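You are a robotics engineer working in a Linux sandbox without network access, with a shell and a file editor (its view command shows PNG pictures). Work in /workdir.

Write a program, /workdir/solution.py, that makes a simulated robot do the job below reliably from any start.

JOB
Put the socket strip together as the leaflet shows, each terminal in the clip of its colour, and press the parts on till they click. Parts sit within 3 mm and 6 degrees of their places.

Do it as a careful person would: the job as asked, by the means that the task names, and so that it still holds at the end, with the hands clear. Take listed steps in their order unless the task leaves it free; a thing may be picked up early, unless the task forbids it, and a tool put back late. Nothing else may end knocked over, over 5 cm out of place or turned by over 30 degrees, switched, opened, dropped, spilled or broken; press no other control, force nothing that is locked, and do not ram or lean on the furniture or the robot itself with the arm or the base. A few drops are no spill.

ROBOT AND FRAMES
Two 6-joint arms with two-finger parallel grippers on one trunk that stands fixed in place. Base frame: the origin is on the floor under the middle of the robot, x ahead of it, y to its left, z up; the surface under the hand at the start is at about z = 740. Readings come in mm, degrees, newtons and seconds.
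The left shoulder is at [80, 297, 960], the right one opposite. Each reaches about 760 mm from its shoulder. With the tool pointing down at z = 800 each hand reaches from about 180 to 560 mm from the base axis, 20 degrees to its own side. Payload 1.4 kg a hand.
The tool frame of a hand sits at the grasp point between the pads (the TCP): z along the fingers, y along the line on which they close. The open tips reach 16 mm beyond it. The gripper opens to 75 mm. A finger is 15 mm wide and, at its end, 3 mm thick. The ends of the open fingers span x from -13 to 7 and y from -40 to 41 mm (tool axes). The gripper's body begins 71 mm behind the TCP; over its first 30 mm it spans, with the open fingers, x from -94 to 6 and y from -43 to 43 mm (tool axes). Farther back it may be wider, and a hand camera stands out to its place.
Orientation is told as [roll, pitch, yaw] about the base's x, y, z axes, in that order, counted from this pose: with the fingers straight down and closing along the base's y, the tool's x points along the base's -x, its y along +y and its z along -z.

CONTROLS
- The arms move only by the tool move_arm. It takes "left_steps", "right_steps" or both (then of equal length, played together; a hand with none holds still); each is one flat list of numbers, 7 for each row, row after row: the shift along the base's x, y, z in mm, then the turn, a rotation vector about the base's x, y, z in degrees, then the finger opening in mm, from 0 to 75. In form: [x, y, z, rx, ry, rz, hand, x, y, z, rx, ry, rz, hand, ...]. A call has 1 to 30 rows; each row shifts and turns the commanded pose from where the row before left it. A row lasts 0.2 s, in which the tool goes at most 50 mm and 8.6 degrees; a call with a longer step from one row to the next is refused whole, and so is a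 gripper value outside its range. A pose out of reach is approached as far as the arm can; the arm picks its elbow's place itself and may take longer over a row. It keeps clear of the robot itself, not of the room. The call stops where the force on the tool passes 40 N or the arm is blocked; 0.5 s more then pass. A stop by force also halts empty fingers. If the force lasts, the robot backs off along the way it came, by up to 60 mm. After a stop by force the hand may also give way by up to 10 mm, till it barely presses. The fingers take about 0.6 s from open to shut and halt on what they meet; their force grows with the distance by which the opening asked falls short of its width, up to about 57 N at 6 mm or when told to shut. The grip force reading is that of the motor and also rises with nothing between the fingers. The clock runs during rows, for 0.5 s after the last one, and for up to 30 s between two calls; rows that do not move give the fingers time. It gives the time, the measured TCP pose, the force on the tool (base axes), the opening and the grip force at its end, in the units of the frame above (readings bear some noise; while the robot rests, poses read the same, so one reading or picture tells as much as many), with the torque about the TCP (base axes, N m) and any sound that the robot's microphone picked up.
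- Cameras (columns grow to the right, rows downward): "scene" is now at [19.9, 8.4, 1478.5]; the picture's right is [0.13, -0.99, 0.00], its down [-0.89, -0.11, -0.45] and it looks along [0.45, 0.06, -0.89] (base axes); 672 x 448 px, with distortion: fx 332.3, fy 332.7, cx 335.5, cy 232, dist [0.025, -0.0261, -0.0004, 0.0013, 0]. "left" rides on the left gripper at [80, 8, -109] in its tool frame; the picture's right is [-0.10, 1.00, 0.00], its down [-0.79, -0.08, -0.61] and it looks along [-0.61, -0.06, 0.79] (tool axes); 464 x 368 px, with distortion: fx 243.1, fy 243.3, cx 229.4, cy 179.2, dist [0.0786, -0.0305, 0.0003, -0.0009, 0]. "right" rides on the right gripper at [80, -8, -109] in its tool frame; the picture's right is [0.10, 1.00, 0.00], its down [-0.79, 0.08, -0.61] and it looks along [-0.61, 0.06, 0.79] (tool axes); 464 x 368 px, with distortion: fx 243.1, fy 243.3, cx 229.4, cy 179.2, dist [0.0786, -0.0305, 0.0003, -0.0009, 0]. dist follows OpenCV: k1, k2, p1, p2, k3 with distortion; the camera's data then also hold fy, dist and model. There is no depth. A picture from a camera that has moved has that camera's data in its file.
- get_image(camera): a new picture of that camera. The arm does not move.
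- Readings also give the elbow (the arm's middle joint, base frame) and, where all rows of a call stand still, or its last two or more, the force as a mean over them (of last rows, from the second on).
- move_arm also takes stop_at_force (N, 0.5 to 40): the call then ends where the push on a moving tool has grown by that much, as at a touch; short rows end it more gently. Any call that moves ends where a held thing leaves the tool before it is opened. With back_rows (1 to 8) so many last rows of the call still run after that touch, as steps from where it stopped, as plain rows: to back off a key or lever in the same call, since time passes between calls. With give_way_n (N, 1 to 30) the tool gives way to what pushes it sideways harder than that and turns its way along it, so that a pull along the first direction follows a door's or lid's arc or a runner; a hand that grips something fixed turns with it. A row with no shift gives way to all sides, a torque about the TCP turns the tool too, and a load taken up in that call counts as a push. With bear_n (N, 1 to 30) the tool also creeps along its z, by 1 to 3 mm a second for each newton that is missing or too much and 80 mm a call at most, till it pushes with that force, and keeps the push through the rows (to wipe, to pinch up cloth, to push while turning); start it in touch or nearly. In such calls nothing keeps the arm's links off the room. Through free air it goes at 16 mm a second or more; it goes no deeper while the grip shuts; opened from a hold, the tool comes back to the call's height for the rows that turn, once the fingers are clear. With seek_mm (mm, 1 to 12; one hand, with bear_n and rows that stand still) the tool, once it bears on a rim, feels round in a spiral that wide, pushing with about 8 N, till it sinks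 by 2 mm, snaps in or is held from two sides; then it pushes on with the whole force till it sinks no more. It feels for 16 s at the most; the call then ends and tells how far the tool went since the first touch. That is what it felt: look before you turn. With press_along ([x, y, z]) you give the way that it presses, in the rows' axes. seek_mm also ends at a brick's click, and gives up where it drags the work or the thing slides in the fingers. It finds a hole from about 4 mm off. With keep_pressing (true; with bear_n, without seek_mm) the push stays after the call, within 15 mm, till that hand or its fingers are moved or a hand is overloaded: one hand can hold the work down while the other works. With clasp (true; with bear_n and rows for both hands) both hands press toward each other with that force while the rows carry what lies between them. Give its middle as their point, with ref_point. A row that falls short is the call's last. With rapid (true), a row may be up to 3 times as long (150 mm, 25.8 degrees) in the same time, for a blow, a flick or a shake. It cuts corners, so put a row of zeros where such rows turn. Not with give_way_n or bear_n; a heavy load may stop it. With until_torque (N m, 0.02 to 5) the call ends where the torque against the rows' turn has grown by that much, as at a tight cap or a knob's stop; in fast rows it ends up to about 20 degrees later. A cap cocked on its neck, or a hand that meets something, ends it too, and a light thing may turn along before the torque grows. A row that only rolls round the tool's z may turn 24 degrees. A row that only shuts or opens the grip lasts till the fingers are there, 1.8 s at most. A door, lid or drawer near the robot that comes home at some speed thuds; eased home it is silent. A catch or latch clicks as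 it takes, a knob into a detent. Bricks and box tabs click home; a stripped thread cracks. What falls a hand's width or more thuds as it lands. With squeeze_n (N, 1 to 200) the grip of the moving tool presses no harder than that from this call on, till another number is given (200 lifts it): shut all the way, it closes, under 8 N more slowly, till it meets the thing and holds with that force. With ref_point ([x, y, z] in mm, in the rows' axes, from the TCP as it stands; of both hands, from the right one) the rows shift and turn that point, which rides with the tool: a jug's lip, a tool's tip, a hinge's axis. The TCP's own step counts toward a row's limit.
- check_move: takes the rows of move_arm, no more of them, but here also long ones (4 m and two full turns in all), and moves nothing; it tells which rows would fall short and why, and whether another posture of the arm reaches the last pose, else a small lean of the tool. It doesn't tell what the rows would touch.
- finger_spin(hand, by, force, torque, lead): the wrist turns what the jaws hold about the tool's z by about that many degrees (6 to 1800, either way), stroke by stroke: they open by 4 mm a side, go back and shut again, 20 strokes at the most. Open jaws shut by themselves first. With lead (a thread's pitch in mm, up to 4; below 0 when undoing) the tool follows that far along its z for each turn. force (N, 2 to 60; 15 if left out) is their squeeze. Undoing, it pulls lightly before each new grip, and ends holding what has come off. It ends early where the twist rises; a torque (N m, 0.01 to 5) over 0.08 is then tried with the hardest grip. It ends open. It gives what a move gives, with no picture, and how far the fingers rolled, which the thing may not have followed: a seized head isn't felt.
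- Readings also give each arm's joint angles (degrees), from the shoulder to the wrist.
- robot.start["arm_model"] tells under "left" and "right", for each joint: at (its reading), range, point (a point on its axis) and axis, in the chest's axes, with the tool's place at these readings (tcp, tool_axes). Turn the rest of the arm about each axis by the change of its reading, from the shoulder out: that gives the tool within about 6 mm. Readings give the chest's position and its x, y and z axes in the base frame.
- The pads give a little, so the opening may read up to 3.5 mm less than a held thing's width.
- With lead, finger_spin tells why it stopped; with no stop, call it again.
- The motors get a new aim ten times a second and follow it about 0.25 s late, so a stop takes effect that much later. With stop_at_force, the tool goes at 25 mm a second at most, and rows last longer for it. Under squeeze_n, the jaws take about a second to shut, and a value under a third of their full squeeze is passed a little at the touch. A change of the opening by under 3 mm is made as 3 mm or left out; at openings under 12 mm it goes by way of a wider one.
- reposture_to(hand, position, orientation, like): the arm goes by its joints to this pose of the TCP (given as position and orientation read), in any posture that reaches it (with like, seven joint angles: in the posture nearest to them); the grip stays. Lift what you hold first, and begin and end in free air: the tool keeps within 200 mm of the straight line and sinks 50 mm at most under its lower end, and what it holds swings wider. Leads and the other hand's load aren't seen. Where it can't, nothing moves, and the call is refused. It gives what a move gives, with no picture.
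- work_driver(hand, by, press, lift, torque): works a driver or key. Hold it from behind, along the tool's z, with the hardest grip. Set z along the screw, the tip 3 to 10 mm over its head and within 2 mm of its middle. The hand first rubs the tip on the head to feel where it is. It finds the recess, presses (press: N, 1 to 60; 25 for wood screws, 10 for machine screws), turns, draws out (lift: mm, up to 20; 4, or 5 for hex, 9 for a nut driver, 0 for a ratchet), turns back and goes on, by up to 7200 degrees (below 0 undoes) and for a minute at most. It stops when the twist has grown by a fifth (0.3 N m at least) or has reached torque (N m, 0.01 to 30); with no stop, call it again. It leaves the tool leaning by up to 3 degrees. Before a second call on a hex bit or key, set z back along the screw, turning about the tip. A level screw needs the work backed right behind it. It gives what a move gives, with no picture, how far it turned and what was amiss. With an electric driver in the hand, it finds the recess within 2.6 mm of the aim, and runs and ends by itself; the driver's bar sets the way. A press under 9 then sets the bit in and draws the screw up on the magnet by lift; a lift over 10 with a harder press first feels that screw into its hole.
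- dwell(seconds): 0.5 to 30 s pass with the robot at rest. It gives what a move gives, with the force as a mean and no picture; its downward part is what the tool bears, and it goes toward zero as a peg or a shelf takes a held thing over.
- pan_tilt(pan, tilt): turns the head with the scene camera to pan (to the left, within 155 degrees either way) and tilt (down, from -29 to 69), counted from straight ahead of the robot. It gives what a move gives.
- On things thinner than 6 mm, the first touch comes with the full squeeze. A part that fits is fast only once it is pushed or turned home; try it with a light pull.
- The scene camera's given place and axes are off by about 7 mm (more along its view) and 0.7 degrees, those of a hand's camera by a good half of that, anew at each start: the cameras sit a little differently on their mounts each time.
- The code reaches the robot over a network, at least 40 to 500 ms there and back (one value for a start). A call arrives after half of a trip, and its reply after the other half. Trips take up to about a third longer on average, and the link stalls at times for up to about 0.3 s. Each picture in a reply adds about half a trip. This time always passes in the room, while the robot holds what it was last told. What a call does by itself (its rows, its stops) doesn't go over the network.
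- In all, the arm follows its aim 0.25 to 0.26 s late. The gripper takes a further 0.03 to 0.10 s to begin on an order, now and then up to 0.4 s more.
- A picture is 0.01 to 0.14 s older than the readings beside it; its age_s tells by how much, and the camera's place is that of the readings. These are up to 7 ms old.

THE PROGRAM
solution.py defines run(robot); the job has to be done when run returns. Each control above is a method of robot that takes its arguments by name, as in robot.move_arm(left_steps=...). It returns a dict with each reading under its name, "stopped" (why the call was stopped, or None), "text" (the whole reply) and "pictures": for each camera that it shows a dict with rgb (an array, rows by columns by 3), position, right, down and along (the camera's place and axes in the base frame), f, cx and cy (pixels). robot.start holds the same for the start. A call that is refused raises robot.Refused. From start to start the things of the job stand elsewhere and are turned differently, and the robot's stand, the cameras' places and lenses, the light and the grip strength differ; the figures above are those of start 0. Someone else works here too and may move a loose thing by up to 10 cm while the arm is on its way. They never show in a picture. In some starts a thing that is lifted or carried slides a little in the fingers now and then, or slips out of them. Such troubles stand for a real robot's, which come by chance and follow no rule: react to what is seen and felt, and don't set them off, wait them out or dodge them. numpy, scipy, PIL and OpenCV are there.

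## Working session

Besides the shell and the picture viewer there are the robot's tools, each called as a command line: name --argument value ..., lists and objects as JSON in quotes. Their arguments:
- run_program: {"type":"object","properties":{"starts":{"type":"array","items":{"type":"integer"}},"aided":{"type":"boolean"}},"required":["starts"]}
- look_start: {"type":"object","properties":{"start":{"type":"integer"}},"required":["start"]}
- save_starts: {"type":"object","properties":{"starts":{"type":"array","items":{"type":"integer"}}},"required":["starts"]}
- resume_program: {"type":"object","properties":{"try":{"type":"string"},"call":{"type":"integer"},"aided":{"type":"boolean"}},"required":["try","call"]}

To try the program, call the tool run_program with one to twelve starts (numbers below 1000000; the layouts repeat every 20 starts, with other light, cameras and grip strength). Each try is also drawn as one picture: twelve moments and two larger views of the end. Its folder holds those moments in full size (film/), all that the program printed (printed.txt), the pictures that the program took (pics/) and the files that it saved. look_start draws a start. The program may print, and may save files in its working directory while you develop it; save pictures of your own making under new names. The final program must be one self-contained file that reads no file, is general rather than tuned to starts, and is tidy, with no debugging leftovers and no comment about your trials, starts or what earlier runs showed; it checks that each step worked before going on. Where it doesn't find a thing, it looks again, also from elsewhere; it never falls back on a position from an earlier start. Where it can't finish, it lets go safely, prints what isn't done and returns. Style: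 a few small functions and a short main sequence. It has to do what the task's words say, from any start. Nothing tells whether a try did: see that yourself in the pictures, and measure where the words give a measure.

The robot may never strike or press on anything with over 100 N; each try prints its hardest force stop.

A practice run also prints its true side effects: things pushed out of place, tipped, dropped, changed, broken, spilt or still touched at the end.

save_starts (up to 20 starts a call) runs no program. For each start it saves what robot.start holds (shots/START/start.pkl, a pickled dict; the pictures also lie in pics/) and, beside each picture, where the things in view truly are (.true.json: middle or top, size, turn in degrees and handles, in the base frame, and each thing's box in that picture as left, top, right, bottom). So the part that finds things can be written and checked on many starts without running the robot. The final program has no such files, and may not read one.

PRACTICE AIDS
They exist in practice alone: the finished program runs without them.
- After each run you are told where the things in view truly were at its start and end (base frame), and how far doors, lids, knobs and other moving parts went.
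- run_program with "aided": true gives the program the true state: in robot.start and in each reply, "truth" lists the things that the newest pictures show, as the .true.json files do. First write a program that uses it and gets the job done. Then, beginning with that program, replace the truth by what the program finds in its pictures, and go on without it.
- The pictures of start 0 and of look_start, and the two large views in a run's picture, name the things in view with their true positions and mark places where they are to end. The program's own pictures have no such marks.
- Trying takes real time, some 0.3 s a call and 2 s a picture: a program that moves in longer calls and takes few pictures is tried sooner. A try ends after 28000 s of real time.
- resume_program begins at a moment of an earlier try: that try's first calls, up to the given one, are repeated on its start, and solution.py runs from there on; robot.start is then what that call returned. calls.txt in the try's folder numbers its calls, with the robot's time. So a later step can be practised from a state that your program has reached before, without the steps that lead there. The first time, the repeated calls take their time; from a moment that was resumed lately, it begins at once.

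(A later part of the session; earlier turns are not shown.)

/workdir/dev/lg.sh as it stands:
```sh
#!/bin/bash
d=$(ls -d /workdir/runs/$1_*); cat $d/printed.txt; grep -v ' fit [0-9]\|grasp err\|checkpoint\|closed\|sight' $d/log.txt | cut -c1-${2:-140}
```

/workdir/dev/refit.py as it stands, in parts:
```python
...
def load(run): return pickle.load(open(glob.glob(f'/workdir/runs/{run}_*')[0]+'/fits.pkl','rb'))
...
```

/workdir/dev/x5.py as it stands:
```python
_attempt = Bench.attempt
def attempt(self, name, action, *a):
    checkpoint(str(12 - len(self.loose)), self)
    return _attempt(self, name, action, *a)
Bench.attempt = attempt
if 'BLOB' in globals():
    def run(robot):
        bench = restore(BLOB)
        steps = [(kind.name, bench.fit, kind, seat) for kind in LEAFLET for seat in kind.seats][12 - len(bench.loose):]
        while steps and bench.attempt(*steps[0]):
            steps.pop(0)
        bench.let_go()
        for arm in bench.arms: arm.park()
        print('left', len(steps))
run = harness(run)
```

```bash
cd /workdir && cat src/d_arm.py src/e_look.py
```

```text
# ---------------------------------------------------------------- the arms

JOINTS = [0, 1, 3, 4, 5, 6]
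STIFFNESS = np.radians([80, 80, 80, 10, 10, 10])          # N m per degree
FRICTION = np.array([0.3, 1.2, 0.65, 0.5, 0.58, 0.5])     # how far a joint trails its aim
BACKLASH = np.array([0.19, 0, 0, 0.05, 0.1, 0.05])        # how far a link trails its motor
STILL = np.array([0.04, 0.05, 0.04, 0.08, 0.08, 0.15])    # smaller turns are not worth making
STRAIGHT = 14                                             # the elbow's reading when the arm is stretched
WIDE, TRAVEL = 75, 845                                    # the widest opening; a height clear of all parts


class Arm:
    """An arm that is aimed in true poses: it allows for friction, backlash and its readings' errors."""

    def __init__(self, robot, side):
        self.robot, self.side, self.reply = robot, side, robot.start
        model, chest = robot.start['arm_model'][side], np.array(robot.start['chest position'])
        self.axes = unit(np.array(model['axis'])[JOINTS])
        self.pivots = np.array(model['point'])[JOINTS] + chest
        self.zero, self.limits = np.array(model['at'])[JOINTS], np.array(model['range'])[JOINTS]
        self.tool = self.pose_read()
        self.mount = inv(self.tool) @ Picture(robot.start['pictures'][side]).pose
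        self.motors = self.links = self.aim = self.seen_at = self.zero
        self.origin, self.bias, self.bias_cov = np.eye(4), np.zeros(6), np.diag([1, 2.5, 2.5, 3, 2, 2.0]) ** 2
        self.sag, self.friction, self.way = np.zeros(6), FRICTION.copy(), np.zeros(6)
        self.opening, self.held, self.in_hand = WIDE, None, None
        self.calibrated = self.parked = self.clicked = False

    def pose_read(self):
        return pose_from_angles(self.reply[self.side + '_position'], self.reply[self.side + '_orientation'])

    def width(self):
        return self.reply[self.side + '_gripper_width']

    def forward(self, joints):
        """The tool's pose, and its shift and turn per degree of each joint."""
        T, axes, pivots = np.eye(4), [], []
        for axis, pivot, angle in zip(self.axes, self.pivots, joints - self.zero):
            axes.append(T[:3, :3] @ axis)
            pivots.append(apply(T, pivot))
            turn = pose([0, 0, 0, *(axis * angle)])
            turn[:3, 3] = pivot - apply(turn, pivot)
            T = T @ turn
        T = T @ self.tool
        return T, np.hstack([np.radians(np.cross(axes, T[:3, 3] - pivots)), axes]).T

    def pose(self, correction=0):
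        return self.origin @ self.forward(self.links + self.bias + correction)[0]

    def heading(self, place):
        return np.degrees(np.arctan2(*(place[:2] - self.pivots[0, :2])[::-1]))

    def solve(self, goal, margin=0):
        """The joint angles for a true pose, or None where it is out of reach."""
        goal = inv(self.origin) @ goal
        outward = self.heading(goal[:3, 3])
        joints = np.array([outward, 30, 70, 75, 90, wrap(angles_of(goal)[2] - outward)])
        joints[[0, 5]] *= np.sign(self.axes[[0, 5], 2])
        for _ in range(14):
            T, slopes = self.forward(joints)
            error = step(T, goal)
            if norm(error) < 0.005:
                joints = joints - self.bias
                inside = (joints > self.limits[:, 0] + margin) & (joints < self.limits[:, 1] - margin)
                return joints if inside.all() and joints[2] > STRAIGHT + 8 else None
            move = np.linalg.solve(slopes, error)
            joints = joints + move / max(1, abs(move).max() / 25)
        return None

    def send(self, aims, rest=2):
        """Leads the commanded joint angles through the aims and takes the new readings."""
        rows, poses = [], [self.forward(aim)[0] for aim in [self.aim] + aims]
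        for row in map(step, poses, poses[1:]):
            count = int(max(norm(row[:3]) / 49, norm(row[3:]) / 8.5)) + 1
            rows += [row / count] * count
        rows += [np.zeros(6)] * rest
        self.aim, self.parked, width = aims[-1] if aims else self.aim, False, self.width()
        for first in range(0, len(rows), 30):
            numbers = [float(number) for row in rows[first:first + 30] for number in (*row, self.opening)]
            self.reply = self.robot.move_arm(**{self.side + '_steps': numbers})
            self.clicked |= 'snap' in str(self.reply.get('heard'))
            log('!!', self.reply.get('heard'), self.reply['stopped']) if self.reply.get('heard') or self.reply['stopped'] else 0
            if self.reply['stopped']:
                break
        coarse = np.array(self.reply[self.side + '_joint angles'])[JOINTS]
        T, slopes = self.forward(coarse)
        self.motors = coarse + np.clip(np.linalg.solve(slopes, step(T, self.pose_read())), -0.3, 0.3)
        self.links = np.clip(self.links, self.motors - BACKLASH, self.motors + BACKLASH)
        if self.reply['stopped']:
            self.aim = self.motors
        if self.held and self.width() < width - 3:
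            self.held = None
            raise Mishap('it slipped out of the fingers')

    def follow(self, poses, free=True):
        """Moves the tool through true poses, first taking up each joint's friction where it turns round."""
        links, way, aims = self.links, self.way, [self.aim]
        for target in map(self.solve, poses):
            if target is None:
                raise Mishap('it is out of reach')
            moves = abs(target - links) > STILL
            way = np.where(moves, np.sign(target - links), way)
            lead = self.sag + way * (self.friction + BACKLASH)
            if len(aims) == 1 and (way != self.way).any():
                aims.append(np.where(moves, links + lead, aims[-1]))
            aims.append(np.where(moves, target + lead, aims[-1]))
            links = np.where(moves, target, links)
        self.way = way
        self.send(aims[1:])
        if free and self.reply['stopped']:
            raise Mishap('the arm was stopped on its way')
        error = (self.aim - self.motors - self.sag - way * self.friction) * (aims[-1] != aims[0]) * free
        self.sag = self.sag + 0.25 * error
        self.friction = self.friction + 0.08 * error * way

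    def go(self, goal, pace=35, free=True):
        """Moves straight to the goal, at so many mm a row; the wrist turns the way that its range allows."""
        ends = np.array([np.r_[T[:3, 3], angles_of(T)] for T in (self.pose(), goal)])
        for end in ends:
            end[5] = self.heading(end) + wrap(end[5] - self.heading(end))
        way = ends[1] - ends[0]
        count = int(max(norm(way[:3]) / pace, norm(way[3:]) / 7.5)) + 1
        self.follow([pose_from_angles(at[:3], at[3:]) for at in np.linspace(*ends, count + 1)[1:]], free)

    def travel(self, goal):
        """Rises, crosses over at the goal's height and arrives there."""
        if goal[2, 3] > self.pose()[2, 3] + 5:
            self.go(at_height(self.pose(), min(goal[2, 3], TRAVEL)), 15)
        self.go(goal)

    def park(self):
        """Leaves the bench to the other arm and to the scene camera."""
        if not self.parked:
            self.travel(hand_pose(flat(240, 470 * np.sign(self.pivots[0, 1]), 950), 0))
            self.parked = True

    def bear(self, force):
        """Bears straight down on what the tool touches, with about so many newtons."""
        lead = -force * np.degrees(self.forward(self.links + self.bias)[1][2]) / 1000 / STIFFNESS
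        self.way = np.sign(lead) * (abs(lead) > 1)
        self.send(list(np.linspace(self.aim, self.motors + self.sag + lead + self.way * self.friction, 4)[1:]))

    def grip(self, opening):
        self.opening = min(opening, WIDE)
        self.send([], rest=5)

    def picture(self):
        return Picture(self.robot.get_image(camera=self.side)['pictures'][self.side])


# ---------------------------------------------------------------- looking with a hand's camera

def hand_picture(arm):
    picture = arm.picture()
    mask_gripper(picture, arm.mount, arm.width())
    return picture


def look(arm, thing, shift, turn, slide=0.2, seated=None, picture=None):
    """Corrects the poses of the arm, of a thing and of the held part from a picture.

    Shift, turn and slide say how unsure they are. Tells how well the thing fits the picture,
    and how well the held part does, or else a part that is seated on the thing.
    """
    picture = picture or hand_picture(arm)
    shapes, spread = [thing.shape], [shift, shift, turn]
    if arm.held or seated:
        shapes.append((arm.held or seated).shape)
        spread += [slide, 0.3, slide, 0.3, slide, 0.3]

    def poses_at(x):
        place = inv(arm.pose(x[:6]) @ arm.mount) @ thing.pose @ flat(x[6], x[7], 0, x[8])
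        if arm.held:
            return [place, inv(arm.mount) @ pose(x[9:]) @ arm.in_hand]
        return [place, place @ seated.pose @ pose(x[9:])] if seated else [place]

    cov = np.diag([0] * 6 + spread) ** 2.0
    cov[:6, :6] = arm.bias_cov + np.diag(0.08 + 0.01 * abs(arm.links - arm.seen_at)) ** 2
    x, cov, found, expected = fit_shapes(picture, shapes, poses_at, cov, thing.ground())
    scores = found / (expected + 3)
    debug(picture, shapes, poses_at(x), thing.ground(), thing.kind.name, x, scores, expected)
    if scores[0] > FITS:
        arm.bias, arm.bias_cov, arm.seen_at = arm.bias + x[:6], cov[:6, :6], arm.links
        thing.pose = thing.pose @ flat(x[6], x[7], 0, x[8])
    if arm.held and scores[1] > FITS:
        arm.in_hand = pose(x[9:]) @ arm.in_hand
    return scores


def watch(arm, thing, shift, turn):
    """Looks at a thing, and makes sure that it is still there."""
    if look(arm, thing, shift, turn)[0] <= FITS:
        raise Mishap(f'the {thing.kind.name} is not where it was')


def sight(arm, thing):
    """Finds a part below the hand, where its place is known only roughly."""
    picture, yaw = hand_picture(arm), yaw_of(thing.pose)
    view = TopView(picture, arm.pose() @ arm.mount, thing.pose[:2, 3], np.full(2, thing.shape.size.max() / 2 + 70))
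    if not thing.kind.bar and thing.kind is not HOUSING:
        yaws = yaw + np.arange(-40, 41, 10) if thing.kind is SOCKET else yaw + np.arange(-90, 90, 10)
        likeness, place = view.search(thing.shape, thing.ground(), yaws, view.under(thing, 25))
        log('   sight', likeness, step(thing.pose, place) if likeness else '')
        thing.pose = place if likeness > 0.4 else thing.pose
    if look(arm, thing, 6, 5, picture=picture)[0] <= FITS:
        raise Mishap(f'the {thing.kind.name} is not where it was')


def calibrate(arm, things):
    """Learns the errors of the arm's readings and of its camera's place from views of the long things."""
    offsets, arm.origin, arm.opening = [], np.eye(4), WIDE
    for thing in things:
        copy, seen = Thing(thing.kind, thing.pose), False
        copy.shape = thing.shape
        for crosswise in (True, False):
            views = [at_height(copy.pose @ grasp, TRAVEL + 20) for grasp, _ in grasps(thing.kind, crosswise)]
            view = next((view for view in views if stretch(arm, view) < np.inf), None)
            if view is None:
                continue
            arm.travel(view)
            picture = arm.picture()
            mount, score = fit_mount(picture, arm.mount, arm.width())
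            log('mount', score, mount[:3, 3])
            arm.mount = mount if score > FITS else arm.mount
            mask_gripper(picture, arm.mount, arm.width())
            seen |= look(arm, copy, *((3, 1) if seen else (12, 4)), picture=picture)[0] > FITS
        offsets += [thing.pose[:2, 3] - copy.pose[:2, 3]] * int(seen)
    if not offsets:
        raise Mishap(f'the {arm.side} hand sees nothing that it knows')
    arm.origin, arm.calibrated = flat(*np.mean(offsets, 0)), True
    log('calibrated', arm.side, arm.bias, offsets)
```

```bash
cd /workdir && cat src/f_work.py src/g_main.py
```

```text
# ---------------------------------------------------------------- taking, putting and inserting

# Where a part is aimed, ahead of and beside its seat, each time it lands on the rim.
NUDGES = [(0, 0), (0, 0), (0, 0), (1, 0), (-1, 0), (0, 0.8), (0, -0.8), (0, 0), (2, 0), (-2, 0), (1, 1), (-1, -1)]


def grasps(kind, crosswise=False):
    """The tool's poses in a thing's frame, each with the width between the pads.

    A crosswise grasp serves only to move the thing; it takes a frame by a crossbar.
    """
    turn = kind.turn + 90 * crosswise
    bars = (-27, 27) if crosswise and kind.bar else (0,)
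    width = kind.bar if crosswise and kind.bar else kind.shape.size[1 - turn // 90 % 2]
    for lean, x, half in itertools.product((15, 25, 35) if crosswise else (15, 20, 25), bars, (0, 180)):
        yield hand_pose(flat(x, 0, kind.hold, turn + half), lean) @ flat(z=-10), width


def stretch(arm, goal):
    """How awkward it is for the arm to work at a pose; infinite where it is too far."""
    joints = arm.solve(at_height(goal, max(goal[2, 3], TRAVEL)), margin=7)
    if joints is None or joints[2] < STRAIGHT + 27:
        return np.inf
    return (max(0, STRAIGHT + 55 - joints[2]) + abs(angles_of(goal)[1])) / 10


def carry(arm, place, clearance):
    """Carries the held thing to above a place, its underside so high over the table."""
    arm.travel(at_height(place, TABLE_TOP + clearance) @ inv(arm.in_hand))


def pick(arm, thing, grasp, width):
    arm.opening = min(width + 24, WIDE)
    arm.travel(at_height(thing.pose @ grasp, TRAVEL))
    sight(arm, thing)
    arm.go(raised(thing.pose @ grasp, 24), 12)
    watch(arm, thing, 2, 2)
    for _ in range(3):
        arm.go(thing.pose @ grasp, 6, free=False)
        watch(arm, thing, 1.5, 1.5)
        log('grasp err', step(arm.pose(), thing.pose @ grasp))
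        if norm(step(arm.pose(), thing.pose @ grasp)[:3]) < 1.3:
            break
    arm.grip(0)
    log('closed', arm.width(), width)
    if not width - 4 < arm.width() < width + 2:
        arm.grip(width + 24)
        raise Mishap('the grasp missed')
    seen = inv(arm.pose()) @ thing.pose
    arm.held, arm.in_hand = thing, pose([0, 0, 0, 0, turn_of(seen @ grasp)[1], 0]) @ inv(grasp)
    arm.in_hand[[0, 2], 3] = seen[[0, 2], 3]


def release(arm):
    arm.held = None
    arm.grip(arm.width() + 11)
    arm.go(raised(arm.pose(), 25), 8, free=False)


def put(arm, place, clearance):
    """Sets the held thing down."""
    carry(arm, place, clearance)
    arm.go(raised(place, 12) @ inv(arm.in_hand), 12, free=False)
    arm.go(raised(place, -2) @ inv(arm.in_hand), 3, free=False)
    arm.held.pose = place
    release(arm)


def miss(arm, strip, seat):
    """How far the held part is from its seat, in the strip's axes."""
    return step(seat, inv(strip.pose) @ arm.pose() @ arm.in_hand)


def land(arm, strip, seat, nudge):
    """Lowers the held part onto its seat's mouth, and tells whether it went in."""
    lead_in = arm.held.kind.lead_in
    tool = seat @ inv(arm.in_hand)
    ahead = unit(tool[:2, 0])
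    shift = ahead * nudge[0] + ahead[::-1] * [-1, 1] * nudge[1]
    arm.follow([strip.pose @ flat(*shift, lead_in + z) @ tool for z in (10, 6, 2, -2, -4.5)], free=False)
    watch(arm, strip, 1.5, 0.7)
    error = miss(arm, strip, seat)
    log('LAND', arm.held.kind.name, nudge, error, arm.reply[arm.side + '_wrist_force'])
    if error[2] < lead_in - 2:
        return True
    if abs(error[:2] @ tool[:2, 1]) < 1.2 and error[2] < lead_in + 2.8:
        ray = apply(arm.in_hand, arm.held.shape.size * [0, 0, 0.5]) - arm.mount[:3, 3]
        arm.in_hand = flat(*ray * (lead_in - error[2]) / (tool[2, :3] @ ray)) @ arm.in_hand
    return False


def press(arm, strip, seat):
    """Pushes the held part down, harder and harder, and tells whether it went home."""
    kind, start = arm.held.kind, arm.pose()
    arm.follow([raised(start, -z) for z in np.arange(3, max(miss(arm, strip, seat)[2], 1) + 3, 3)], free=False)
    log('DOWN', miss(arm, strip, seat), arm.reply[arm.side + '_wrist_force'])
    for force in (10, 15, 20, 25, 29) if kind.clicks else (10, 15):
        if not arm.clicked:
            arm.bear(force)
            log('BEAR', force, miss(arm, strip, seat), arm.reply[arm.side + '_wrist_force'], arm.clicked)
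    arm.bear(0)
    look(arm, strip, 2, 1, 0.5)
    log('HOME', miss(arm, strip, seat))
    return arm.clicked or not kind.clicks and miss(arm, strip, seat)[2] < 3


def insert(arm, strip, seat, clearance):
    def hover():
        return strip.pose @ raised(seat, kind.lead_in + 14) @ inv(arm.in_hand)

    kind, arm.clicked = arm.held.kind, False
    carry(arm, strip.pose @ seat, clearance)
    if look(arm, strip, 8, 4, 0.7)[0] <= FITS:
        raise Mishap('the housing is not where it was')
    for nudge in NUDGES:
        arm.go(hover(), 8, free=False)
        watch(arm, strip, 2, 1)
        if land(arm, strip, seat, nudge) and press(arm, strip, seat):
            break
        arm.go(raised(arm.pose(), max(kind.lead_in + 4 - miss(arm, strip, seat)[2], 4)), 5, free=False)
    else:
        raise Mishap('it does not go in')
    release(arm)
    arm.go(at_height(arm.pose(), max(TRAVEL, arm.pose()[2, 3])), 15)
    seated = look(arm, strip, 3, 1.5, 0.5, seated=Thing(kind, flat(*seat[:3, 3])))[1]
    log('SEATED', seated)
    if not arm.clicked and seated <= FITS:
        raise Mishap('it did not stay in its place')


# ---------------------------------------------------------------- the job

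class Bench:
    """What the robot knows of the bench, and which arm does what."""

    def __init__(self, robot):
        self.robot, self.arms = robot, [Arm(robot, side) for side in ('left', 'right')]
        self.strip = Thing(HOUSING)
        self.loose = [Thing(kind) for kind in LEAFLET for _ in kind.seats]
        self.view = self.trays = self.gap = None

    def survey(self, pan):
        """Finds the trays, the housing and the loose parts with the scene camera."""
        for arm in self.arms:
            arm.park()
        self.robot.pan_tilt(pan=pan, tilt=60)
        picture = Picture(self.robot.get_image(camera='scene')['pictures']['scene'])
        view = self.view = TopView(picture, picture.pose, (450, 60), (300, 700))
        trays = view.trays()
        if len(trays) < 2:
            raise Mishap('the trays are not in sight')
        self.trays = trays[0] | trays[1]
        self.gap = view.inside(cv2.findNonZero(self.trays.astype(np.uint8))) & ~self.trays
        zones = [(trays[0], TRAY), (trays[1], TRAY), (grown(self.gap | self.trays, 40) & ~self.trays, TABLE)]
        open_cells = view.shown.copy()
        for thing in [self.strip] + self.loose[::-1]:
            yaws = range(-180, 180 if thing is self.strip else 0, 6 if thing.shape.size[0] > 100 else 15)
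            finds = [view.search(thing.shape, ground, yaws, zone & open_cells)
                     for zone, ground in zones[2 * (thing is self.strip):]]
            likeness, place = max(finds, key=lambda find: find[0])
            thing.pose = place if likeness > 0.45 else None
            log('survey', thing.kind.name, likeness, place[:3, 3], yaw_of(place))
            if thing.pose is not None:
                open_cells &= ~view.under(thing, 12)
        if self.strip.pose is None:
            raise Mishap('the housing is not in sight')

    def found(self, kind=None):
        return [part for part in self.loose if part.pose is not None and kind in (None, part.kind)]

    def clearance(self):
        return max(self.strip.shape.size[2], 38) + 22

    def use(self, arm):
        for other in self.arms:
            if other is not arm:
                other.park()
        if not arm.calibrated:
            calibrate(arm, [part for part in self.found() if part.kind.bar] + [self.strip])

    def spots(self, thing):
        """Flat, free places for a thing whose length lies along the base's y."""
        blocked = ~grown(self.trays | self.gap, 5 if thing is self.strip else 28)
        blocked |= grown(self.trays, 6) & grown(~self.trays, 10)
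        for other in self.found() + [self.strip]:
            blocked |= self.view.under(other, 4) & (other is not thing)
        free = ~grown(blocked, thing.shape.size[1] / 2 + 22, thing.shape.size[0] / 2 + 12)
        free &= ~self.trays | (thing is not self.strip)
        points = np.where(self.trays[..., None], self.view.points + [0, 0, TRAY_FLOOR - TABLE_TOP], self.view.points)
        return [flat(*point, -90) for point in points[::3, ::3][free[::3, ::3]]]

    def plan(self, kind, start, ends, crosswise=(False,)):
        """The easiest way for one arm to take a thing from its place to one of the ends, or None."""
        plans = []
        for arm, across in itertools.product(self.arms, crosswise):
            for grasp, width in grasps(kind, across):
                taking = stretch(arm, start @ grasp) + across
                if taking < np.inf and width < WIDE - 8:
                    plans += [(taking + stretch(arm, end @ grasp) + abs(turn_of(end @ inv(start))[2]) // 120 * 3,
                               arm, grasp, width, end) for end in ends]
        return min((plan for plan in plans if plan[0] < np.inf), key=lambda plan: plan[0], default=None)

    def insertion(self, kind, start, seat):
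        return self.plan(kind, start, [self.strip.pose @ seat @ flat(yaw=half) for half in (0, 180)])

    def move(self, thing, spots, suits):
        """Moves a thing to the first of the spots that suits and is in reach, and tells whether it did."""
        for spot in spots[:300:3]:
            halves = (0,) if thing is self.strip else (0, 180)
            plan = suits(spot) and self.plan(thing.kind, thing.pose, [spot @ flat(yaw=h) for h in halves], (False, True))
            if plan:
                _, arm, grasp, width, end = plan
                log('=== move', thing.kind.name, arm.side, plan[0], thing.pose[:2, 3], end[:2, 3], angles_of(thing.pose @ grasp))
                self.use(arm)
                pick(arm, thing, grasp, width)
                put(arm, end, self.clearance())
                return True
        return False

    def farthest(self, place, arms):
        return max(norm(place[:2, 3] - arm.pivots[0, :2]) for arm in arms)

    def reached(self, place, arm):
        """The kinds of parts that an arm can put on a housing at this place."""
        return [kind for kind in LEAFLET if all(
            any(stretch(arm, place @ seat @ grasp) < np.inf for grasp, _ in grasps(kind)) for seat in kind.seats)]

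    def bring_housing(self):
        """Moves the housing nearer where that lets the arms put on the parts of their own trays."""
        def served(place):
            left, right = (self.reached(place, arm) for arm in self.arms)
            return (set(left + right) == set(LEAFLET)) + (GROMMET in left) + (SOCKET in right)

        now = served(self.strip.pose)
        half = flat(yaw=180 * (yaw_of(self.strip.pose) > 0))
        spots = sorted((spot @ half for spot in self.spots(self.strip)), key=lambda s: self.farthest(s, self.arms))
        log('served', now, served(spots[0]) if spots else None)
        if now < 3:
            self.move(self.strip, spots[:4], lambda spot: served(spot) > now)

    def relay(self, part, seat):
        """Moves a part to where the arm that reaches its seat can take it."""
        arms = [min(self.arms, key=lambda arm: self.farthest(place, [arm])) for place in (part.pose, self.strip.pose @ seat)]
        spots = sorted(self.spots(part), key=lambda spot: max(self.farthest(spot, arms), 380)
                       + 0.1 * norm(step(spot, part.pose)[:2]))
        if not self.move(part, spots, lambda spot: self.insertion(part.kind, spot, seat)):
            raise Mishap('no arm can bring it to its place')

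    def fit(self, kind, seat):
        """Puts a part of a kind on its seat."""
        def plans():
            return [(plan, part) for part in self.found(kind) if (plan := self.insertion(kind, part.pose, seat))]

        if not self.found(kind):
            raise Mishap('it is not in sight')
        if not plans():
            self.relay(min(self.found(kind), key=lambda part: norm(step(part.pose, self.strip.pose)[:2])), seat)
        (cost, arm, grasp, width, end), part = min(plans(), key=lambda item: item[0][0])
        log('=== fit', kind.name, arm.side, cost, angles_of(part.pose @ grasp), angles_of(end @ grasp))
        seat = inv(self.strip.pose) @ end
        self.use(arm)
        pick(arm, part, grasp, width)
        insert(arm, self.strip, seat, self.clearance())
        self.loose.remove(part)
        self.strip.add(kind, seat)

    def let_go(self):
        """Puts back what a hand still holds."""
        for arm in self.arms:
            if arm.held:
                put(arm, arm.held.pose, self.clearance())

    def attempt(self, name, action, *arguments):
        """Does a step, and after a mishap looks at the bench anew and does it again."""
        for count, pan in enumerate((5, 5, 5, 20, -10, 5)):
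            try:
                if count or self.view is None:
                    self.let_go()
                    self.survey(pan)
                action(*arguments)
                return True
            except (Mishap, self.robot.Refused) as mishap:
                print(f'{name}: {mishap}')
                log('MISHAP', name, mishap)
        return False


def run(robot):
    bench = Bench(robot)
    steps = [('housing', bench.bring_housing)]
    steps += [(kind.name, bench.fit, kind, seat) for kind in LEAFLET for seat in kind.seats]
    while steps and bench.attempt(*steps[0]):
        steps.pop(0)
    bench.attempt('hands', bench.let_go)
    for arm in bench.arms:
        arm.park()
    print('not done: ' + ', '.join(name for name, *_ in steps) if steps else 'the socket strip is together')
```

```bash
cd /workdir && git init -q 2>/dev/null; mv src/g_main.py src/h_main.py; mv src/f_work.py src/g_work.py; mv src/e_look.py src/f_look.py; mv src/d_arm.py src/e_arm.py; mv src/cc_find.py src/d_find.py; grep -n "src/" dev/*.py | head -20; dev/build.sh x5.py; git add src dev >/dev/null 2>&1; git commit -qm first 2>&1 | tail -1
```

```text
dev/lib.py:2:for f in sorted(glob.glob('/workdir/src/[a-y]*.py')): exec(open(f).read())
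dev/reach.py:2:for f in 'a_geometry b_shapes c_vision d_arm'.split(): exec(open(f'/workdir/src/{f}.py').read())
dev/t1.py:2:for f in 'a_geometry b_shapes c_vision'.split(): exec(open(f'/workdir/src/{f}.py').read())
bash: line 97: git: command not found
```

run_program --starts '[5]' --aided true

```text
start 5: the program ran to its end; ended at 443 s after 168 calls; force stops 0; side effects: strip base is still touched; picture: runs/017_start5/film.png
truly, at the start (base frame, mm): socket housing middle [431.0, -7.0, 759.0], turned -76.0 degrees; cable grommet middle [417.0, 375.0, 756.0], turned -89.0 degrees; cable grommet middle [419.0, 285.0, 756.0], turned -89.0 degrees; brown terminal middle [350.0, 259.0, 752.0], turned -89.0 degrees; green terminal middle [346.0, 399.0, 752.0], turned -89.0 degrees; blue terminal middle [348.0, 329.0, 752.0], turned -89.0 degrees; carrier frame middle [523.0, 333.0, 751.0], turned -89.0 degrees; socket module middle [394.0, -215.0, 759.0], turned -76.0 degrees; socket module middle [433.0, -371.0, 759.0], turned -76.0 degrees; switch module middle [413.0, -293.0, 757.0], turned -76.0 degrees; switch rocker middle [326.0, -274.0, 750.0], turned -76.0 degrees; switch rocker middle [345.0, -351.0, 750.0], turned -76.0 degrees; cover frame middle [505.0, -270.0, 750.0], turned -76.0 degrees; green module tray middle [432.0, -288.0, 746.0], turned -76.0 degrees; green terminal tray middle [448.0, 331.0, 746.0], turned -89.0 degrees; socket leaflet middle [724.0, 83.0, 873.0], turned -90.0 degrees
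truly, at the end (base frame, mm): socket housing middle [246.0, 466.0, 940.0], turned 1.0 degrees; cable grommet middle [417.0, 375.0, 756.0], turned -89.0 degrees; cable grommet middle [419.0, 285.0, 756.0], turned -89.0 degrees; brown terminal middle [196.0, 466.0, 945.0], turned 1.0 degrees; green terminal middle [244.0, 466.0, 933.0], turned 1.0 degrees; blue terminal middle [348.0, 329.0, 752.0], turned -89.0 degrees; carrier frame middle [523.0, 333.0, 751.0], turned -89.0 degrees; socket module middle [394.0, -215.0, 759.0], turned -76.0 degrees; socket module middle [433.0, -371.0, 759.0], turned -76.0 degrees; switch module middle [413.0, -293.0, 757.0], turned -76.0 degrees; switch rocker middle [326.0, -274.0, 750.0], turned -76.0 degrees; switch rocker middle [345.0, -351.0, 750.0], turned -76.0 degrees; cover frame middle [505.0, -270.0, 750.0], turned -76.0 degrees; green terminal tray middle [448.0, 331.0, 746.0], turned -89.0 degrees; green module tray middle [432.0, -288.0, 746.0], turned -76.0 degrees; spray rose middle [590.0, -605.0, 754.0], turned -90.0 degrees
housing: the housing is not where it was
blue terminal: the blue terminal is not where it was
blue terminal: the housing is not in sight
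blue terminal: the housing is not in sight
blue terminal: the housing is not in sight
blue terminal: the housing is not in sight
blue terminal: the housing is not in sight
not done: blue terminal, grommet, grommet, carrier, socket, socket, switch, rocker, rocker, cover
```

```bash
cd /workdir && dev/lg.sh 017 170 | grep -v 'DOWN\|BEAR.*False'; cat dev/v.py dev/tr.py dev/calls.py
```

```text
housing: the housing is not where it was
blue terminal: the blue terminal is not where it was
blue terminal: the housing is not in sight
blue terminal: the housing is not in sight
blue terminal: the housing is not in sight
blue terminal: the housing is not in sight
blue terminal: the housing is not in sight
not done: blue terminal, grommet, grommet, carrier, socket, socket, switch, rocker, rocker, cover
[4] survey housing 0.75 [428.11  -6.8  740.  ] -78.00
[4] survey cover 0.84 [ 502.85 -270.45  744.  ] -78.00
[4] survey rocker 0.98 [ 340.65 -352.3   744.  ] -75.00
[4] survey rocker 0.98 [ 323.44 -273.58  744.  ] -75.00
[4] survey switch 0.95 [ 410.55 -294.61  744.  ] -75.00
[4] survey socket 0.79 [ 429.52 -369.3   744.  ] -165.00
[4] survey socket 0.77 [ 391.13 -215.64  744.  ] -165.00
[4] survey carrier 0.66 [522.74 330.72 744.  ] -90.00
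[4] survey grommet 0.89 [415.69 281.3  744.  ] -90.00
[4] survey grommet 0.89 [413.27 371.05 744.  ] -90.00
[4] survey blue terminal 0.87 [347.4  327.05 744.  ] -90.00
[4] survey green terminal 0.83 [344.97 397.96 744.  ] -90.00
[4] survey brown terminal 0.92 [349.87 258.54 744.  ] -75.00
[4] served 2 3
[4] === move housing right 3.10 [428.11  -6.8 ] [330.   -2.5] [ -0. -15. 102.]
[6] mount 1.00 [  85.06   -4.63 -113.72]
[9] mount 0.99 [  84.98   -4.71 -113.78]
[11] mount 0.95 [  85.04   -4.68 -113.74]
[13] mount 0.99 [  85.02   -4.89 -113.71]
[13] calibrated right [-0.21  0.82  0.01  2.75  0.77  0.43] [array([9.68, 0.54]), array([ 7.22, -0.23])]
[17] MISHAP housing the housing is not where it was
[21] survey housing 0.78 [489.77   2.69 740.  ] -78.00
[21] survey cover 0.84 [ 502.85 -270.44  744.  ] -78.00
[21] survey rocker 0.98 [ 340.65 -352.3   744.  ] -75.00
[21] survey rocker 0.98 [ 323.44 -273.58  744.  ] -75.00
[21] survey switch 0.95 [ 410.55 -294.61  744.  ] -75.00
[21] survey socket 0.79 [ 429.52 -369.29  744.  ] -165.00
[21] survey socket 0.76 [ 391.12 -215.64  744.  ] -165.00
[21] survey carrier 0.66 [522.74 330.72 744.  ] -90.00
[21] survey grommet 0.89 [415.69 281.31 744.  ] -90.00
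[21] survey grommet 0.89 [413.27 371.05 744.  ] -90.00
[21] survey blue terminal 0.87 [347.4  327.05 744.  ] -90.00
[21] survey green terminal 0.83 [344.97 397.96 744.  ] -90.00
[21] survey brown terminal 0.92 [349.86 258.54 744.  ] -75.00
[21] served 0 3
[21] === move housing left 5.66 [489.77   2.69] [330.   -2.5] [ -0. -20. -78.]
[23] mount 0.92 [  76.24    5.84 -105.3 ]
[25] mount 0.77 [  76.27    5.99 -105.55]
[27] mount 0.96 [  76.47    6.12 -105.42]
[29] mount 0.80 [  76.22    5.99 -105.55]
[29] calibrated left [ 0.54  0.89 -0.86  1.46  1.93 -4.32] [array([ 2.44, -5.72]), array([ 1.26, -0.75])]
[46] === fit brown terminal left 3.00 [  0. -15. -75.] [  0. -15. -90.]
[65] LAND brown terminal (0, 0) [-1.57  1.1   4.02 -0.11  0.44  0.14] [-0.4, 1.5, 7.1]
[70] LAND brown terminal (0, 0) [-0.98  0.59  4.45 -0.14  0.2   0.  ] [-0.4, 1.7, 6.3]
[75] LAND brown terminal (0, 0) [ 1.3   0.63  3.95 -0.02 -0.11  0.17] [0.0, 0.6, 3.9]
[80] LAND brown terminal (1, 0) [-1.59  0.07  5.05 -0.06  0.14  0.01] [-1.9, -0.4, 6.8]
[85] LAND brown terminal (-1, 0) [-0.08  0.91  4.03 -0.16  0.28  0.27] [0.1, 1.1, 5.2]
[90] LAND brown terminal (0, 0.8) [-0.29  0.64  3.94  0.28 -0.01  0.04] [-0.3, 0.5, 5.7]
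[95] LAND brown terminal (0, -0.8) [-0.28  0.33  1.73 -0.36 -0.01  0.43] [-1.2, 0.9, 6.0]
[98] !! snap None
[98] BEAR 15 [-1.18 -0.78 -1.53 -0.73  0.29  0.48] [-2.2, 1.3, 17.9] True
[100] HOME [-0.57  0.02  0.66 -0.44  0.05  0.52]
[104] SEATED 0.85
[104] === fit green terminal left 3.00 [  0. -15. -90.] [  0.  -15.  -90.8]
[120] LAND green terminal (0, 0) [-0.58  2.52  4.45  0.03  0.04  0.48] [-0.7, 2.1, 6.2]
[125] LAND green terminal (0, 0) [ 1.1   2.3   4.37  0.15 -0.33  0.31] [0.5, 1.5, 5.0]
[130] LAND green terminal (0, 0) [ 1.4   2.13  4.46  0.16 -0.28 -0.35] [-1.0, 0.9, 4.9]
[135] LAND green terminal (1, 0) [ 0.11  1.02  3.6   0.09 -0.03 -0.3 ] [-0.8, 1.6, 3.9]
[140] LAND green terminal (-1, 0) [ 1.43  2.44  5.3   0.17 -0.14  0.38] [1.3, 0.4, 6.3]
[145] LAND green terminal (0, 0.8) [ 0.    0.04  1.32 -0.15 -0.    0.21] [-1.1, 1.0, 3.3]
[148] !! snap None
[148] BEAR 15 [-1.16 -1.37 -2.75 -0.41  0.27  0.18] [-1.6, 1.0, 15.9] True
[150] HOME [-0.06  0.35 -0.03 -0.05 -0.04  0.21]
[154] SEATED 0.00
[154] === fit blue terminal left 3.00 [  0. -15. -90.] [  0.   -15.   -90.69]
[156] MISHAP blue terminal the blue terminal is not where it was
[160] survey housing 0.42 [616.68 -21.03 740.  ] -180.00
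[160] survey cover 0.84 [ 502.85 -270.45  744.  ] -78.00
[160] survey rocker 0.98 [ 340.65 -352.3   744.  ] -75.00
[160] survey rocker 0.98 [ 323.44 -273.58  744.  ] -75.00
[160] survey switch 0.95 [ 410.55 -294.61  744.  ] -75.00
[160] survey socket 0.79 [ 429.52 -369.3   744.  ] -165.00
[160] survey socket 0.76 [ 391.13 -215.64  744.  ] -165.00
[160] survey carrier 0.66 [522.74 330.72 744.  ] -90.00
[160] survey grommet 0.89 [413.27 371.04 744.  ] -90.00
[160] survey grommet 0.89 [415.69 281.29 744.  ] -90.00
[160] survey blue terminal 0.86 [347.4  327.05 744.  ] -90.00
[162] survey housing 0.42 [616.67 -21.03 740.  ] -180.00
[162] survey cover 0.84 [ 502.85 -270.44  744.  ] -78.00
[162] survey rocker 0.98 [ 340.65 -352.3   744.  ] -75.00
[162] survey rocker 0.98 [ 323.44 -273.58  744.  ] -75.00
[162] survey switch 0.95 [ 410.55 -294.61  744.  ] -75.00
[162] survey socket 0.79 [ 429.52 -369.29  744.  ] -165.00
[162] survey socket 0.76 [ 391.13 -215.64  744.  ] -165.00
[162] survey carrier 0.66 [522.74 330.72 744.  ] -90.00
[162] survey grommet 0.89 [413.26 371.04 744.  ] -90.00
[162] survey grommet 0.89 [415.69 281.3  744.  ] -90.00
[162] survey blue terminal 0.86 [347.4  327.05 744.  ] -90.00
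[164] survey housing 0.41 [616.57 -20.12 740.  ] -180.00
[164] survey cover 0.84 [ 502.79 -270.21  744.  ] -78.00
[164] survey rocker 0.98 [ 340.59 -352.06  744.  ] -75.00
[164] survey rocker 0.98 [ 323.39 -275.8   744.  ] -75.00
[164] survey switch 0.96 [ 408.06 -294.28  744.  ] -75.00
[164] survey socket 0.78 [ 429.42 -371.25  744.  ] -165.00
[164] survey socket 0.77 [ 391.03 -215.2   744.  ] -165.00
[164] survey carrier 0.65 [522.67 331.06 744.  ] -90.00
[164] survey grommet 0.91 [415.6  281.71 744.  ] -90.00
[164] survey grommet 0.90 [413.17 371.45 744.  ] -90.00
[164] survey blue terminal 0.82 [344.89 327.34 744.  ] -90.00
[166] survey housing 0.42 [616.66 -19.61 740.  ] -180.00
[166] survey cover 0.84 [ 502.84 -270.69  744.  ] -78.00
[166] survey rocker 0.98 [ 323.42 -273.84  744.  ] -75.00
[166] survey rocker 0.98 [ 343.11 -352.55  744.  ] -75.00
[166] survey switch 0.96 [ 410.54 -292.54  744.  ] -75.00
[166] survey socket 0.79 [ 429.5  -369.75  744.  ] -165.00
[166] survey socket 0.78 [ 391.11 -213.69  744.  ] -165.00
[166] survey carrier 0.66 [522.73 330.37 744.  ] -90.00
[166] survey grommet 0.88 [413.25 370.62 744.  ] -90.00
[166] survey grommet 0.88 [415.68 280.88 744.  ] -90.00
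[166] survey blue terminal 0.86 [347.37 326.72 744.  ] -75.00
[168] survey housing 0.42 [616.67 -21.04 740.  ] -180.00
[168] survey cover 0.85 [ 502.85 -270.45  744.  ] -78.00
[168] survey rocker 0.98 [ 340.65 -352.3   744.  ] -75.00
[168] survey rocker 0.98 [ 323.44 -273.59  744.  ] -75.00
[168] survey switch 0.95 [ 408.14 -294.61  744.  ] -75.00
[168] survey socket 0.78 [ 429.52 -369.3   744.  ] -165.00
[168] survey socket 0.77 [ 391.13 -215.64  744.  ] -165.00
[168] survey carrier 0.66 [522.74 330.72 744.  ] -90.00
[168] survey grommet 0.89 [413.26 371.04 744.  ] -90.00
[168] survey grommet 0.89 [415.69 281.29 744.  ] -90.00
[168] survey blue terminal 0.84 [347.4  327.05 744.  ] -90.00
# usage: v.py run scale idx...   draws fits
import sys,pickle,glob
a=sys.argv[1:];__name__='x';exec(open('/workdir/dev/t1.py').read())
F=pickle.load(open(glob.glob(f'/workdir/runs/{a[0]}_*')[0]+'/fits.pkl','rb'));sc=float(a[1]);ims=[]
crop=None;raw=False
for k in a[2:]:
    if k[0]=='c': crop=[int(x) for x in k[1:].split(',')] if k[1:] else None;continue
    if k=='r': raw=not raw;continue
    n,name,d,mask,boxes,poses,g=F[int(k)];p=Picture(d);p.mask=mask
    hand=d['rgb'].shape[1]<500
    im=overlay(p,[Shape(b) for b in boxes],poses,g,sc,None if crop else 15,hand)
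    if raw: im=cv2.resize(np.ascontiguousarray(d['rgb']),None,fx=sc,fy=sc,interpolation=cv2.INTER_CUBIC);im=im[::-1,::-1] if hand else im
    if crop: im=im[int(crop[1]*sc):int(crop[3]*sc),int(crop[0]*sc):int(crop[2]*sc)]
    im=np.ascontiguousarray(im);cv2.putText(im,k,(3,14),0,.5,(0,255,255),1);ims.append(im)
tile(ims,'/workdir/pics/m0.png',1600)
# tr.py run name from to : truth of a part in the housing's frame at each picture
import pickle,sys,glob,numpy as np
C=pickle.load(open(glob.glob(f'/workdir/runs/{sys.argv[1]}_*')[0]+'/calls.pkl','rb'))
for n,name,kw,o in C:
    if name=='get_image' and int(sys.argv[3])<=n<=int(sys.argv[4]):
        H=[t for t in o['truth'] if 'housing' in t['name']]
        if not H: continue
        H=H[0];a=np.radians(H['yaw']);R=np.array([[np.cos(a),np.sin(a)],[-np.sin(a),np.cos(a)]])
        print(n,[((R@(np.array(t['centre'][:2])-H['centre'][:2])).round(1).tolist(),t['foot_top_z'][0]-740,t['yaw']-H['yaw'],t['tilt']) for t in o['truth'] if sys.argv[2] in t['name'] and np.hypot(*(np.array(t['centre'][:2])-H['centre'][:2]))<120])
import pickle,sys,glob
C=pickle.load(open(glob.glob(f'/workdir/runs/{sys.argv[1]}_*')[0]+'/calls.pkl','rb'))
for n,name,kw,o in C:
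    ex=[l for l in o['text'].split('\n') if not l.startswith(('time','left_','right_','chest','head','left joints','right joints')) and name!='get_image']
    if ex or o.get('stopped'): print(n,name,o.get('stopped'),ex,[k for k in o if 'ound' in k])
```

View /workdir/runs/017_start5/film.png

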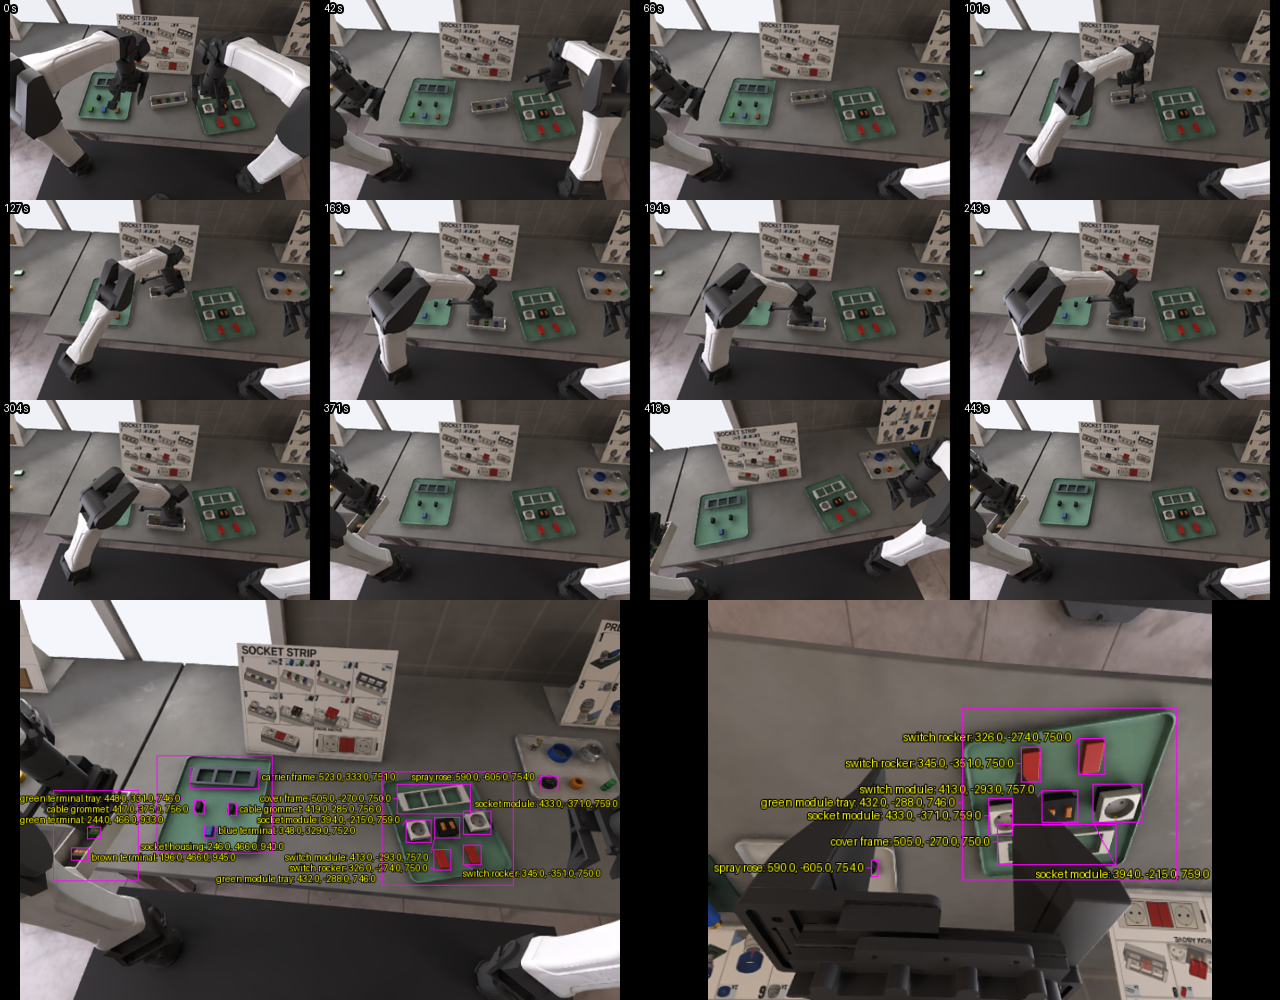

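```bash
cd /workdir && python dev/tr.py 017 'green term' 104 156; sed -n '/fit green/,/MISHAP/p' runs/017_start5/log.txt | cut -c1-220; python - <<'E'
import pickle
C=pickle.load(open('runs/017_start5/calls.pkl','rb'))
for n,name,kw,o in C:
    if 95<=n<=104 or 145<=n<=156: print(n,name,round(o.get('time',0),1),o.get('left_gripper_width'),o.get('left_finger_force'),o.get('left_position'),o.get('left_wrist_force'),(kw.get('left_steps') or [0])[-1])
E
```

```text
104 []
106 []
108 []
110 []
112 []
116 [([0.0, 0.0], 57.0, -1.0, 1)]
118 [([-0.1, 4.0], 25.0, 0.0, 1)]
120 [([-2.1, 3.0], 9.0, 0.0, 1)]
123 [([-4.0, -0.1], 19.0, 0.0, 2)]
125 [([-0.1, 3.0], 9.0, 0.0, 1)]
128 [([-4.0, -0.1], 19.0, 0.0, 2)]
130 [([-0.0, 2.0], 9.0, -1.0, 1)]
133 [([-2.0, 1.0], 20.0, 0.0, 2)]
135 [([-1.0, 1.0], 8.0, -1.0, 1)]
138 [([-2.0, -0.0], 18.0, 0.0, 2)]
140 [([1.0, 2.0], 9.0, 0.0, 1)]
143 [([-1.0, -0.0], 18.0, 0.0, 2)]
145 [([0.0, 0.0], 5.0, 0.0, 1)]
150 [([0.0, 0.0], 4.0, 0.0, 1)]
154 [([-1.0, -0.0], 78.0, 0.0, 2)]
156 [([0.0, 0.0], 81.0, 0.0, 1), ([-7.0, 101.0], 0.0, 1.0, 0)]
[104] === fit green terminal left 3.00 [  0. -15. -90.] [  0.  -15.  -90.8]
[106]    sight 0.81 [-4.01  7.22  0.    0.    0.    0.  ]
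[106]    fit 37 green terminal [ 0.01 -0.06 -0.08  0.02  0.02  0.01  0.36  0.26  1.88] score [0.91] [50.]
[108]    fit 38 green terminal [-0.1  -0.19 -0.04  0.09  0.01  0.11 -0.02  0.52 -0.17] score [0.75] [52.]
[110]    fit 39 green terminal [-0.12 -0.12 -0.03  0.02 -0.    0.11  0.22  0.04 -0.47] score [0.82] [52.]
[110] grasp err [-0.83 -1.2   0.11 -0.11  0.13 -0.59]
[112]    fit 40 green terminal [-0.03 -0.02  0.02 -0.02  0.01 -0.1   0.24  0.18  0.44] score [0.85] [52.]
[112] grasp err [ 0.86  0.11  0.37  0.06 -0.01  0.12]
[113] closed 27.20 28.0
[116]    fit 41 housing [ 0.11  0.11  0.32 -0.13  0.   -0.26 -1.68 -0.12  0.23 -0.67 -0.2  -0.13  0.06 -0.04 -0.03] score [0.96 0.84] [164.  28.]
[118]    fit 42 housing [-0.11 -0.07 -0.   -0.05  0.01 -0.03  0.15 -0.03 -0.05 -0.06  0.02 -0.03 -0.01 -0.01 -0.  ] score [0.88 0.74] [168.  16.]
[120]    fit 43 housing [-0.01 -0.05  0.03 -0.04  0.05 -0.05  0.21  0.07 -0.02 -0.04  0.01 -0.03 -0.01 -0.02  0.01] score [0.8  0.31] [163.  13.]
[120] LAND green terminal (0, 0) [-0.58  2.52  4.45  0.03  0.04  0.48] [-0.7, 2.1, 6.2]
[123]    fit 44 housing [ 0.03  0.2   0.11 -0.07 -0.01  0.   -0.33  0.26  0.    0.06  0.13  0.05 -0.03  0.02  0.01] score [0.88 0.75] [165.  13.]
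[125]    fit 45 housing [-0.   -0.21 -0.05 -0.01  0.02  0.01  0.14  0.04 -0.03  0.    0.01  0.   -0.01 -0.    0.01] score [0.85 0.44] [165.  13.]
[125] LAND green terminal (0, 0) [ 1.1   2.3   4.37  0.15 -0.33  0.31] [0.5, 1.5, 5.0]
[128]    fit 46 housing [ 0.    0.18  0.11 -0.09  0.02 -0.01  0.03 -0.19  0.02  0.    0.11  0.02 -0.03  0.    0.01] score [0.89 0.75] [164.  13.]
[130]    fit 47 housing [ 0.01 -0.23 -0.06  0.   -0.    0.01  0.06  0.26  0.01 -0.08 -0.07 -0.06  0.02 -0.03 -0.01] score [0.84 0.69] [149.  13.]
[130] LAND green terminal (0, 0) [ 1.4   2.13  4.46  0.16 -0.28 -0.35] [-1.0, 0.9, 4.9]
[133]    fit 48 housing [ 0.    0.18  0.12 -0.06  0.02  0.01 -0.03 -0.04 -0.11 -0.    0.12  0.02 -0.02  0.01 -0.  ] score [0.87 0.67] [162.  15.]
[135]    fit 49 housing [-0.   -0.2  -0.06  0.05  0.03 -0.01  0.14  0.04  0.04  0.01 -0.02  0.01  0.    0.    0.  ] score [0.79 0.33] [167.   9.]
[135] LAND green terminal (1, 0) [ 0.11  1.02  3.6   0.09 -0.03 -0.3 ] [-0.8, 1.6, 3.9]
[138]    fit 50 housing [ 0.01  0.18  0.1  -0.05  0.01  0.   -0.55 -0.3   0.01  0.03  0.04  0.04  0.    0.01 -0.01] score [0.88 0.75] [164.  13.]
[140]    fit 51 housing [-0.03 -0.2  -0.06  0.04 -0.   -0.01  0.56  0.    0.05 -0.05  0.06 -0.04  0.   -0.02 -0.01] score [0.88 0.75] [153.  13.]
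[140] LAND green terminal (-1, 0) [ 1.43  2.44  5.3   0.17 -0.14  0.38] [1.3, 0.4, 6.3]
[143]    fit 52 housing [ 0.02  0.19  0.1  -0.03  0.01  0.   -0.35  0.07  0.    0.04 -0.01  0.03  0.    0.01 -0.  ] score [0.89 0.75] [164.  13.]
[145]    fit 53 housing [-0.01 -0.12 -0.07 -0.02  0.01 -0.    0.03 -0.25 -0.01  0.07 -0.04  0.04  0.02  0.01 -0.02] score [0.83 0.42] [163.   9.]
[145] LAND green terminal (0, 0.8) [ 0.    0.04  1.32 -0.15 -0.    0.21] [-1.1, 1.0, 3.3]
[146] DOWN [ 0.44  0.15  1.02 -0.06 -0.1   0.18] [0.2, 0.4, 4.6]
[147] BEAR 10 [-0.24 -0.5  -0.76 -0.21  0.06  0.18] [-1.6, 1.1, 10.4] False
[148] !! snap None
[148] BEAR 15 [-1.16 -1.37 -2.75 -0.41  0.27  0.18] [-1.6, 1.0, 15.9] True
[150]    fit 54 housing [-0.01  0.    0.03 -0.02  0.01 -0.    0.59  0.22 -0.03  0.27 -0.01  0.18 -0.    0.05  0.01] score [0.83 0.67] [162.   9.]
[150] HOME [-0.06  0.35 -0.03 -0.05 -0.04  0.21]
[154]    fit 55 housing [ 0.03 -0.11 -0.18 -0.17 -0.01 -0.03 -3.48 -1.41  0.8   0.03 -0.    0.01  0.    0.01 -0.  ] score [0.18 0.  ] [191.  17.]
[154] SEATED 0.00
[154] checkpoint 2
[154] === fit blue terminal left 3.00 [  0. -15. -90.] [  0.   -15.   -90.69]
[156]    sight 0.36 [ 27.52  30.43   0.     0.     0.   -90.  ]
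[156]    fit 56 blue terminal [-0.27  0.2   0.34  0.17  0.01  0.18  3.64 14.26  0.93] score [0.35] [50.]
[156] MISHAP blue terminal the blue terminal is not where it was
95 get_image 0 None None None None 0
96 move_arm 229.3 26.8 54.1 [328.3, 48.9, 771.3] [-2.0, 0.8, 6.2] 0.0
97 move_arm 231.1 26.8 53.7 [327.3, 49.1, 770.1] [-1.6, 1.3, 12.2] 0.0
98 move_arm 233.0 26.8 54.2 [326.8, 49.6, 768.3] [-2.2, 1.3, 17.9] 0.0
99 move_arm 234.8 26.8 54.0 [328.3, 48.8, 770.7] [-2.2, 1.9, 2.5] 0.0
100 get_image 0 None None None None 0
101 move_arm 238.2 36.8 0.1 [328.4, 48.6, 770.9] [-1.4, 0.4, 2.3] 37.8
102 move_arm 240.5 38.0 0.1 [328.5, 47.7, 793.5] [-0.7, -0.3, -4.0] 37.8
103 move_arm 242.6 38.0 0.1 [329.4, 46.8, 845.8] [0.1, -0.2, -3.3] 37.8
104 get_image 0 None None None None 0
145 get_image 0 None None None None 0
146 move_arm 320.8 26.8 54.1 [325.5, -1.4, 770.7] [0.2, 0.4, 4.6] 0.0
147 move_arm 322.7 26.8 53.9 [326.5, 0.6, 768.9] [-1.6, 1.1, 10.4] 0.0
148 move_arm 324.5 26.8 54.1 [325.6, 1.3, 766.9] [-1.6, 1.0, 15.9] 0.0
149 move_arm 326.4 26.8 54.7 [327.5, 0.0, 770.0] [-2.2, 2.4, 2.2] 0.0
150 get_image 0 None None None None 0
151 move_arm 329.8 35.6 0.1 [327.4, -0.3, 770.1] [-0.4, -1.0, 0.7] 37.8
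152 move_arm 332.1 35.6 0.0 [325.6, 3.5, 789.7] [0.0, 0.0, -4.4] 37.8
153 move_arm 334.1 35.6 0.1 [323.8, 4.7, 845.3] [0.0, -0.1, -3.5] 37.8
154 get_image 0 None None None None 0
155 move_arm 339.8 36.4 0.0 [344.1, 329.2, 844.7] [-3.6, -0.9, -0.9] 52.0
156 get_image 0 None None None None 0
```

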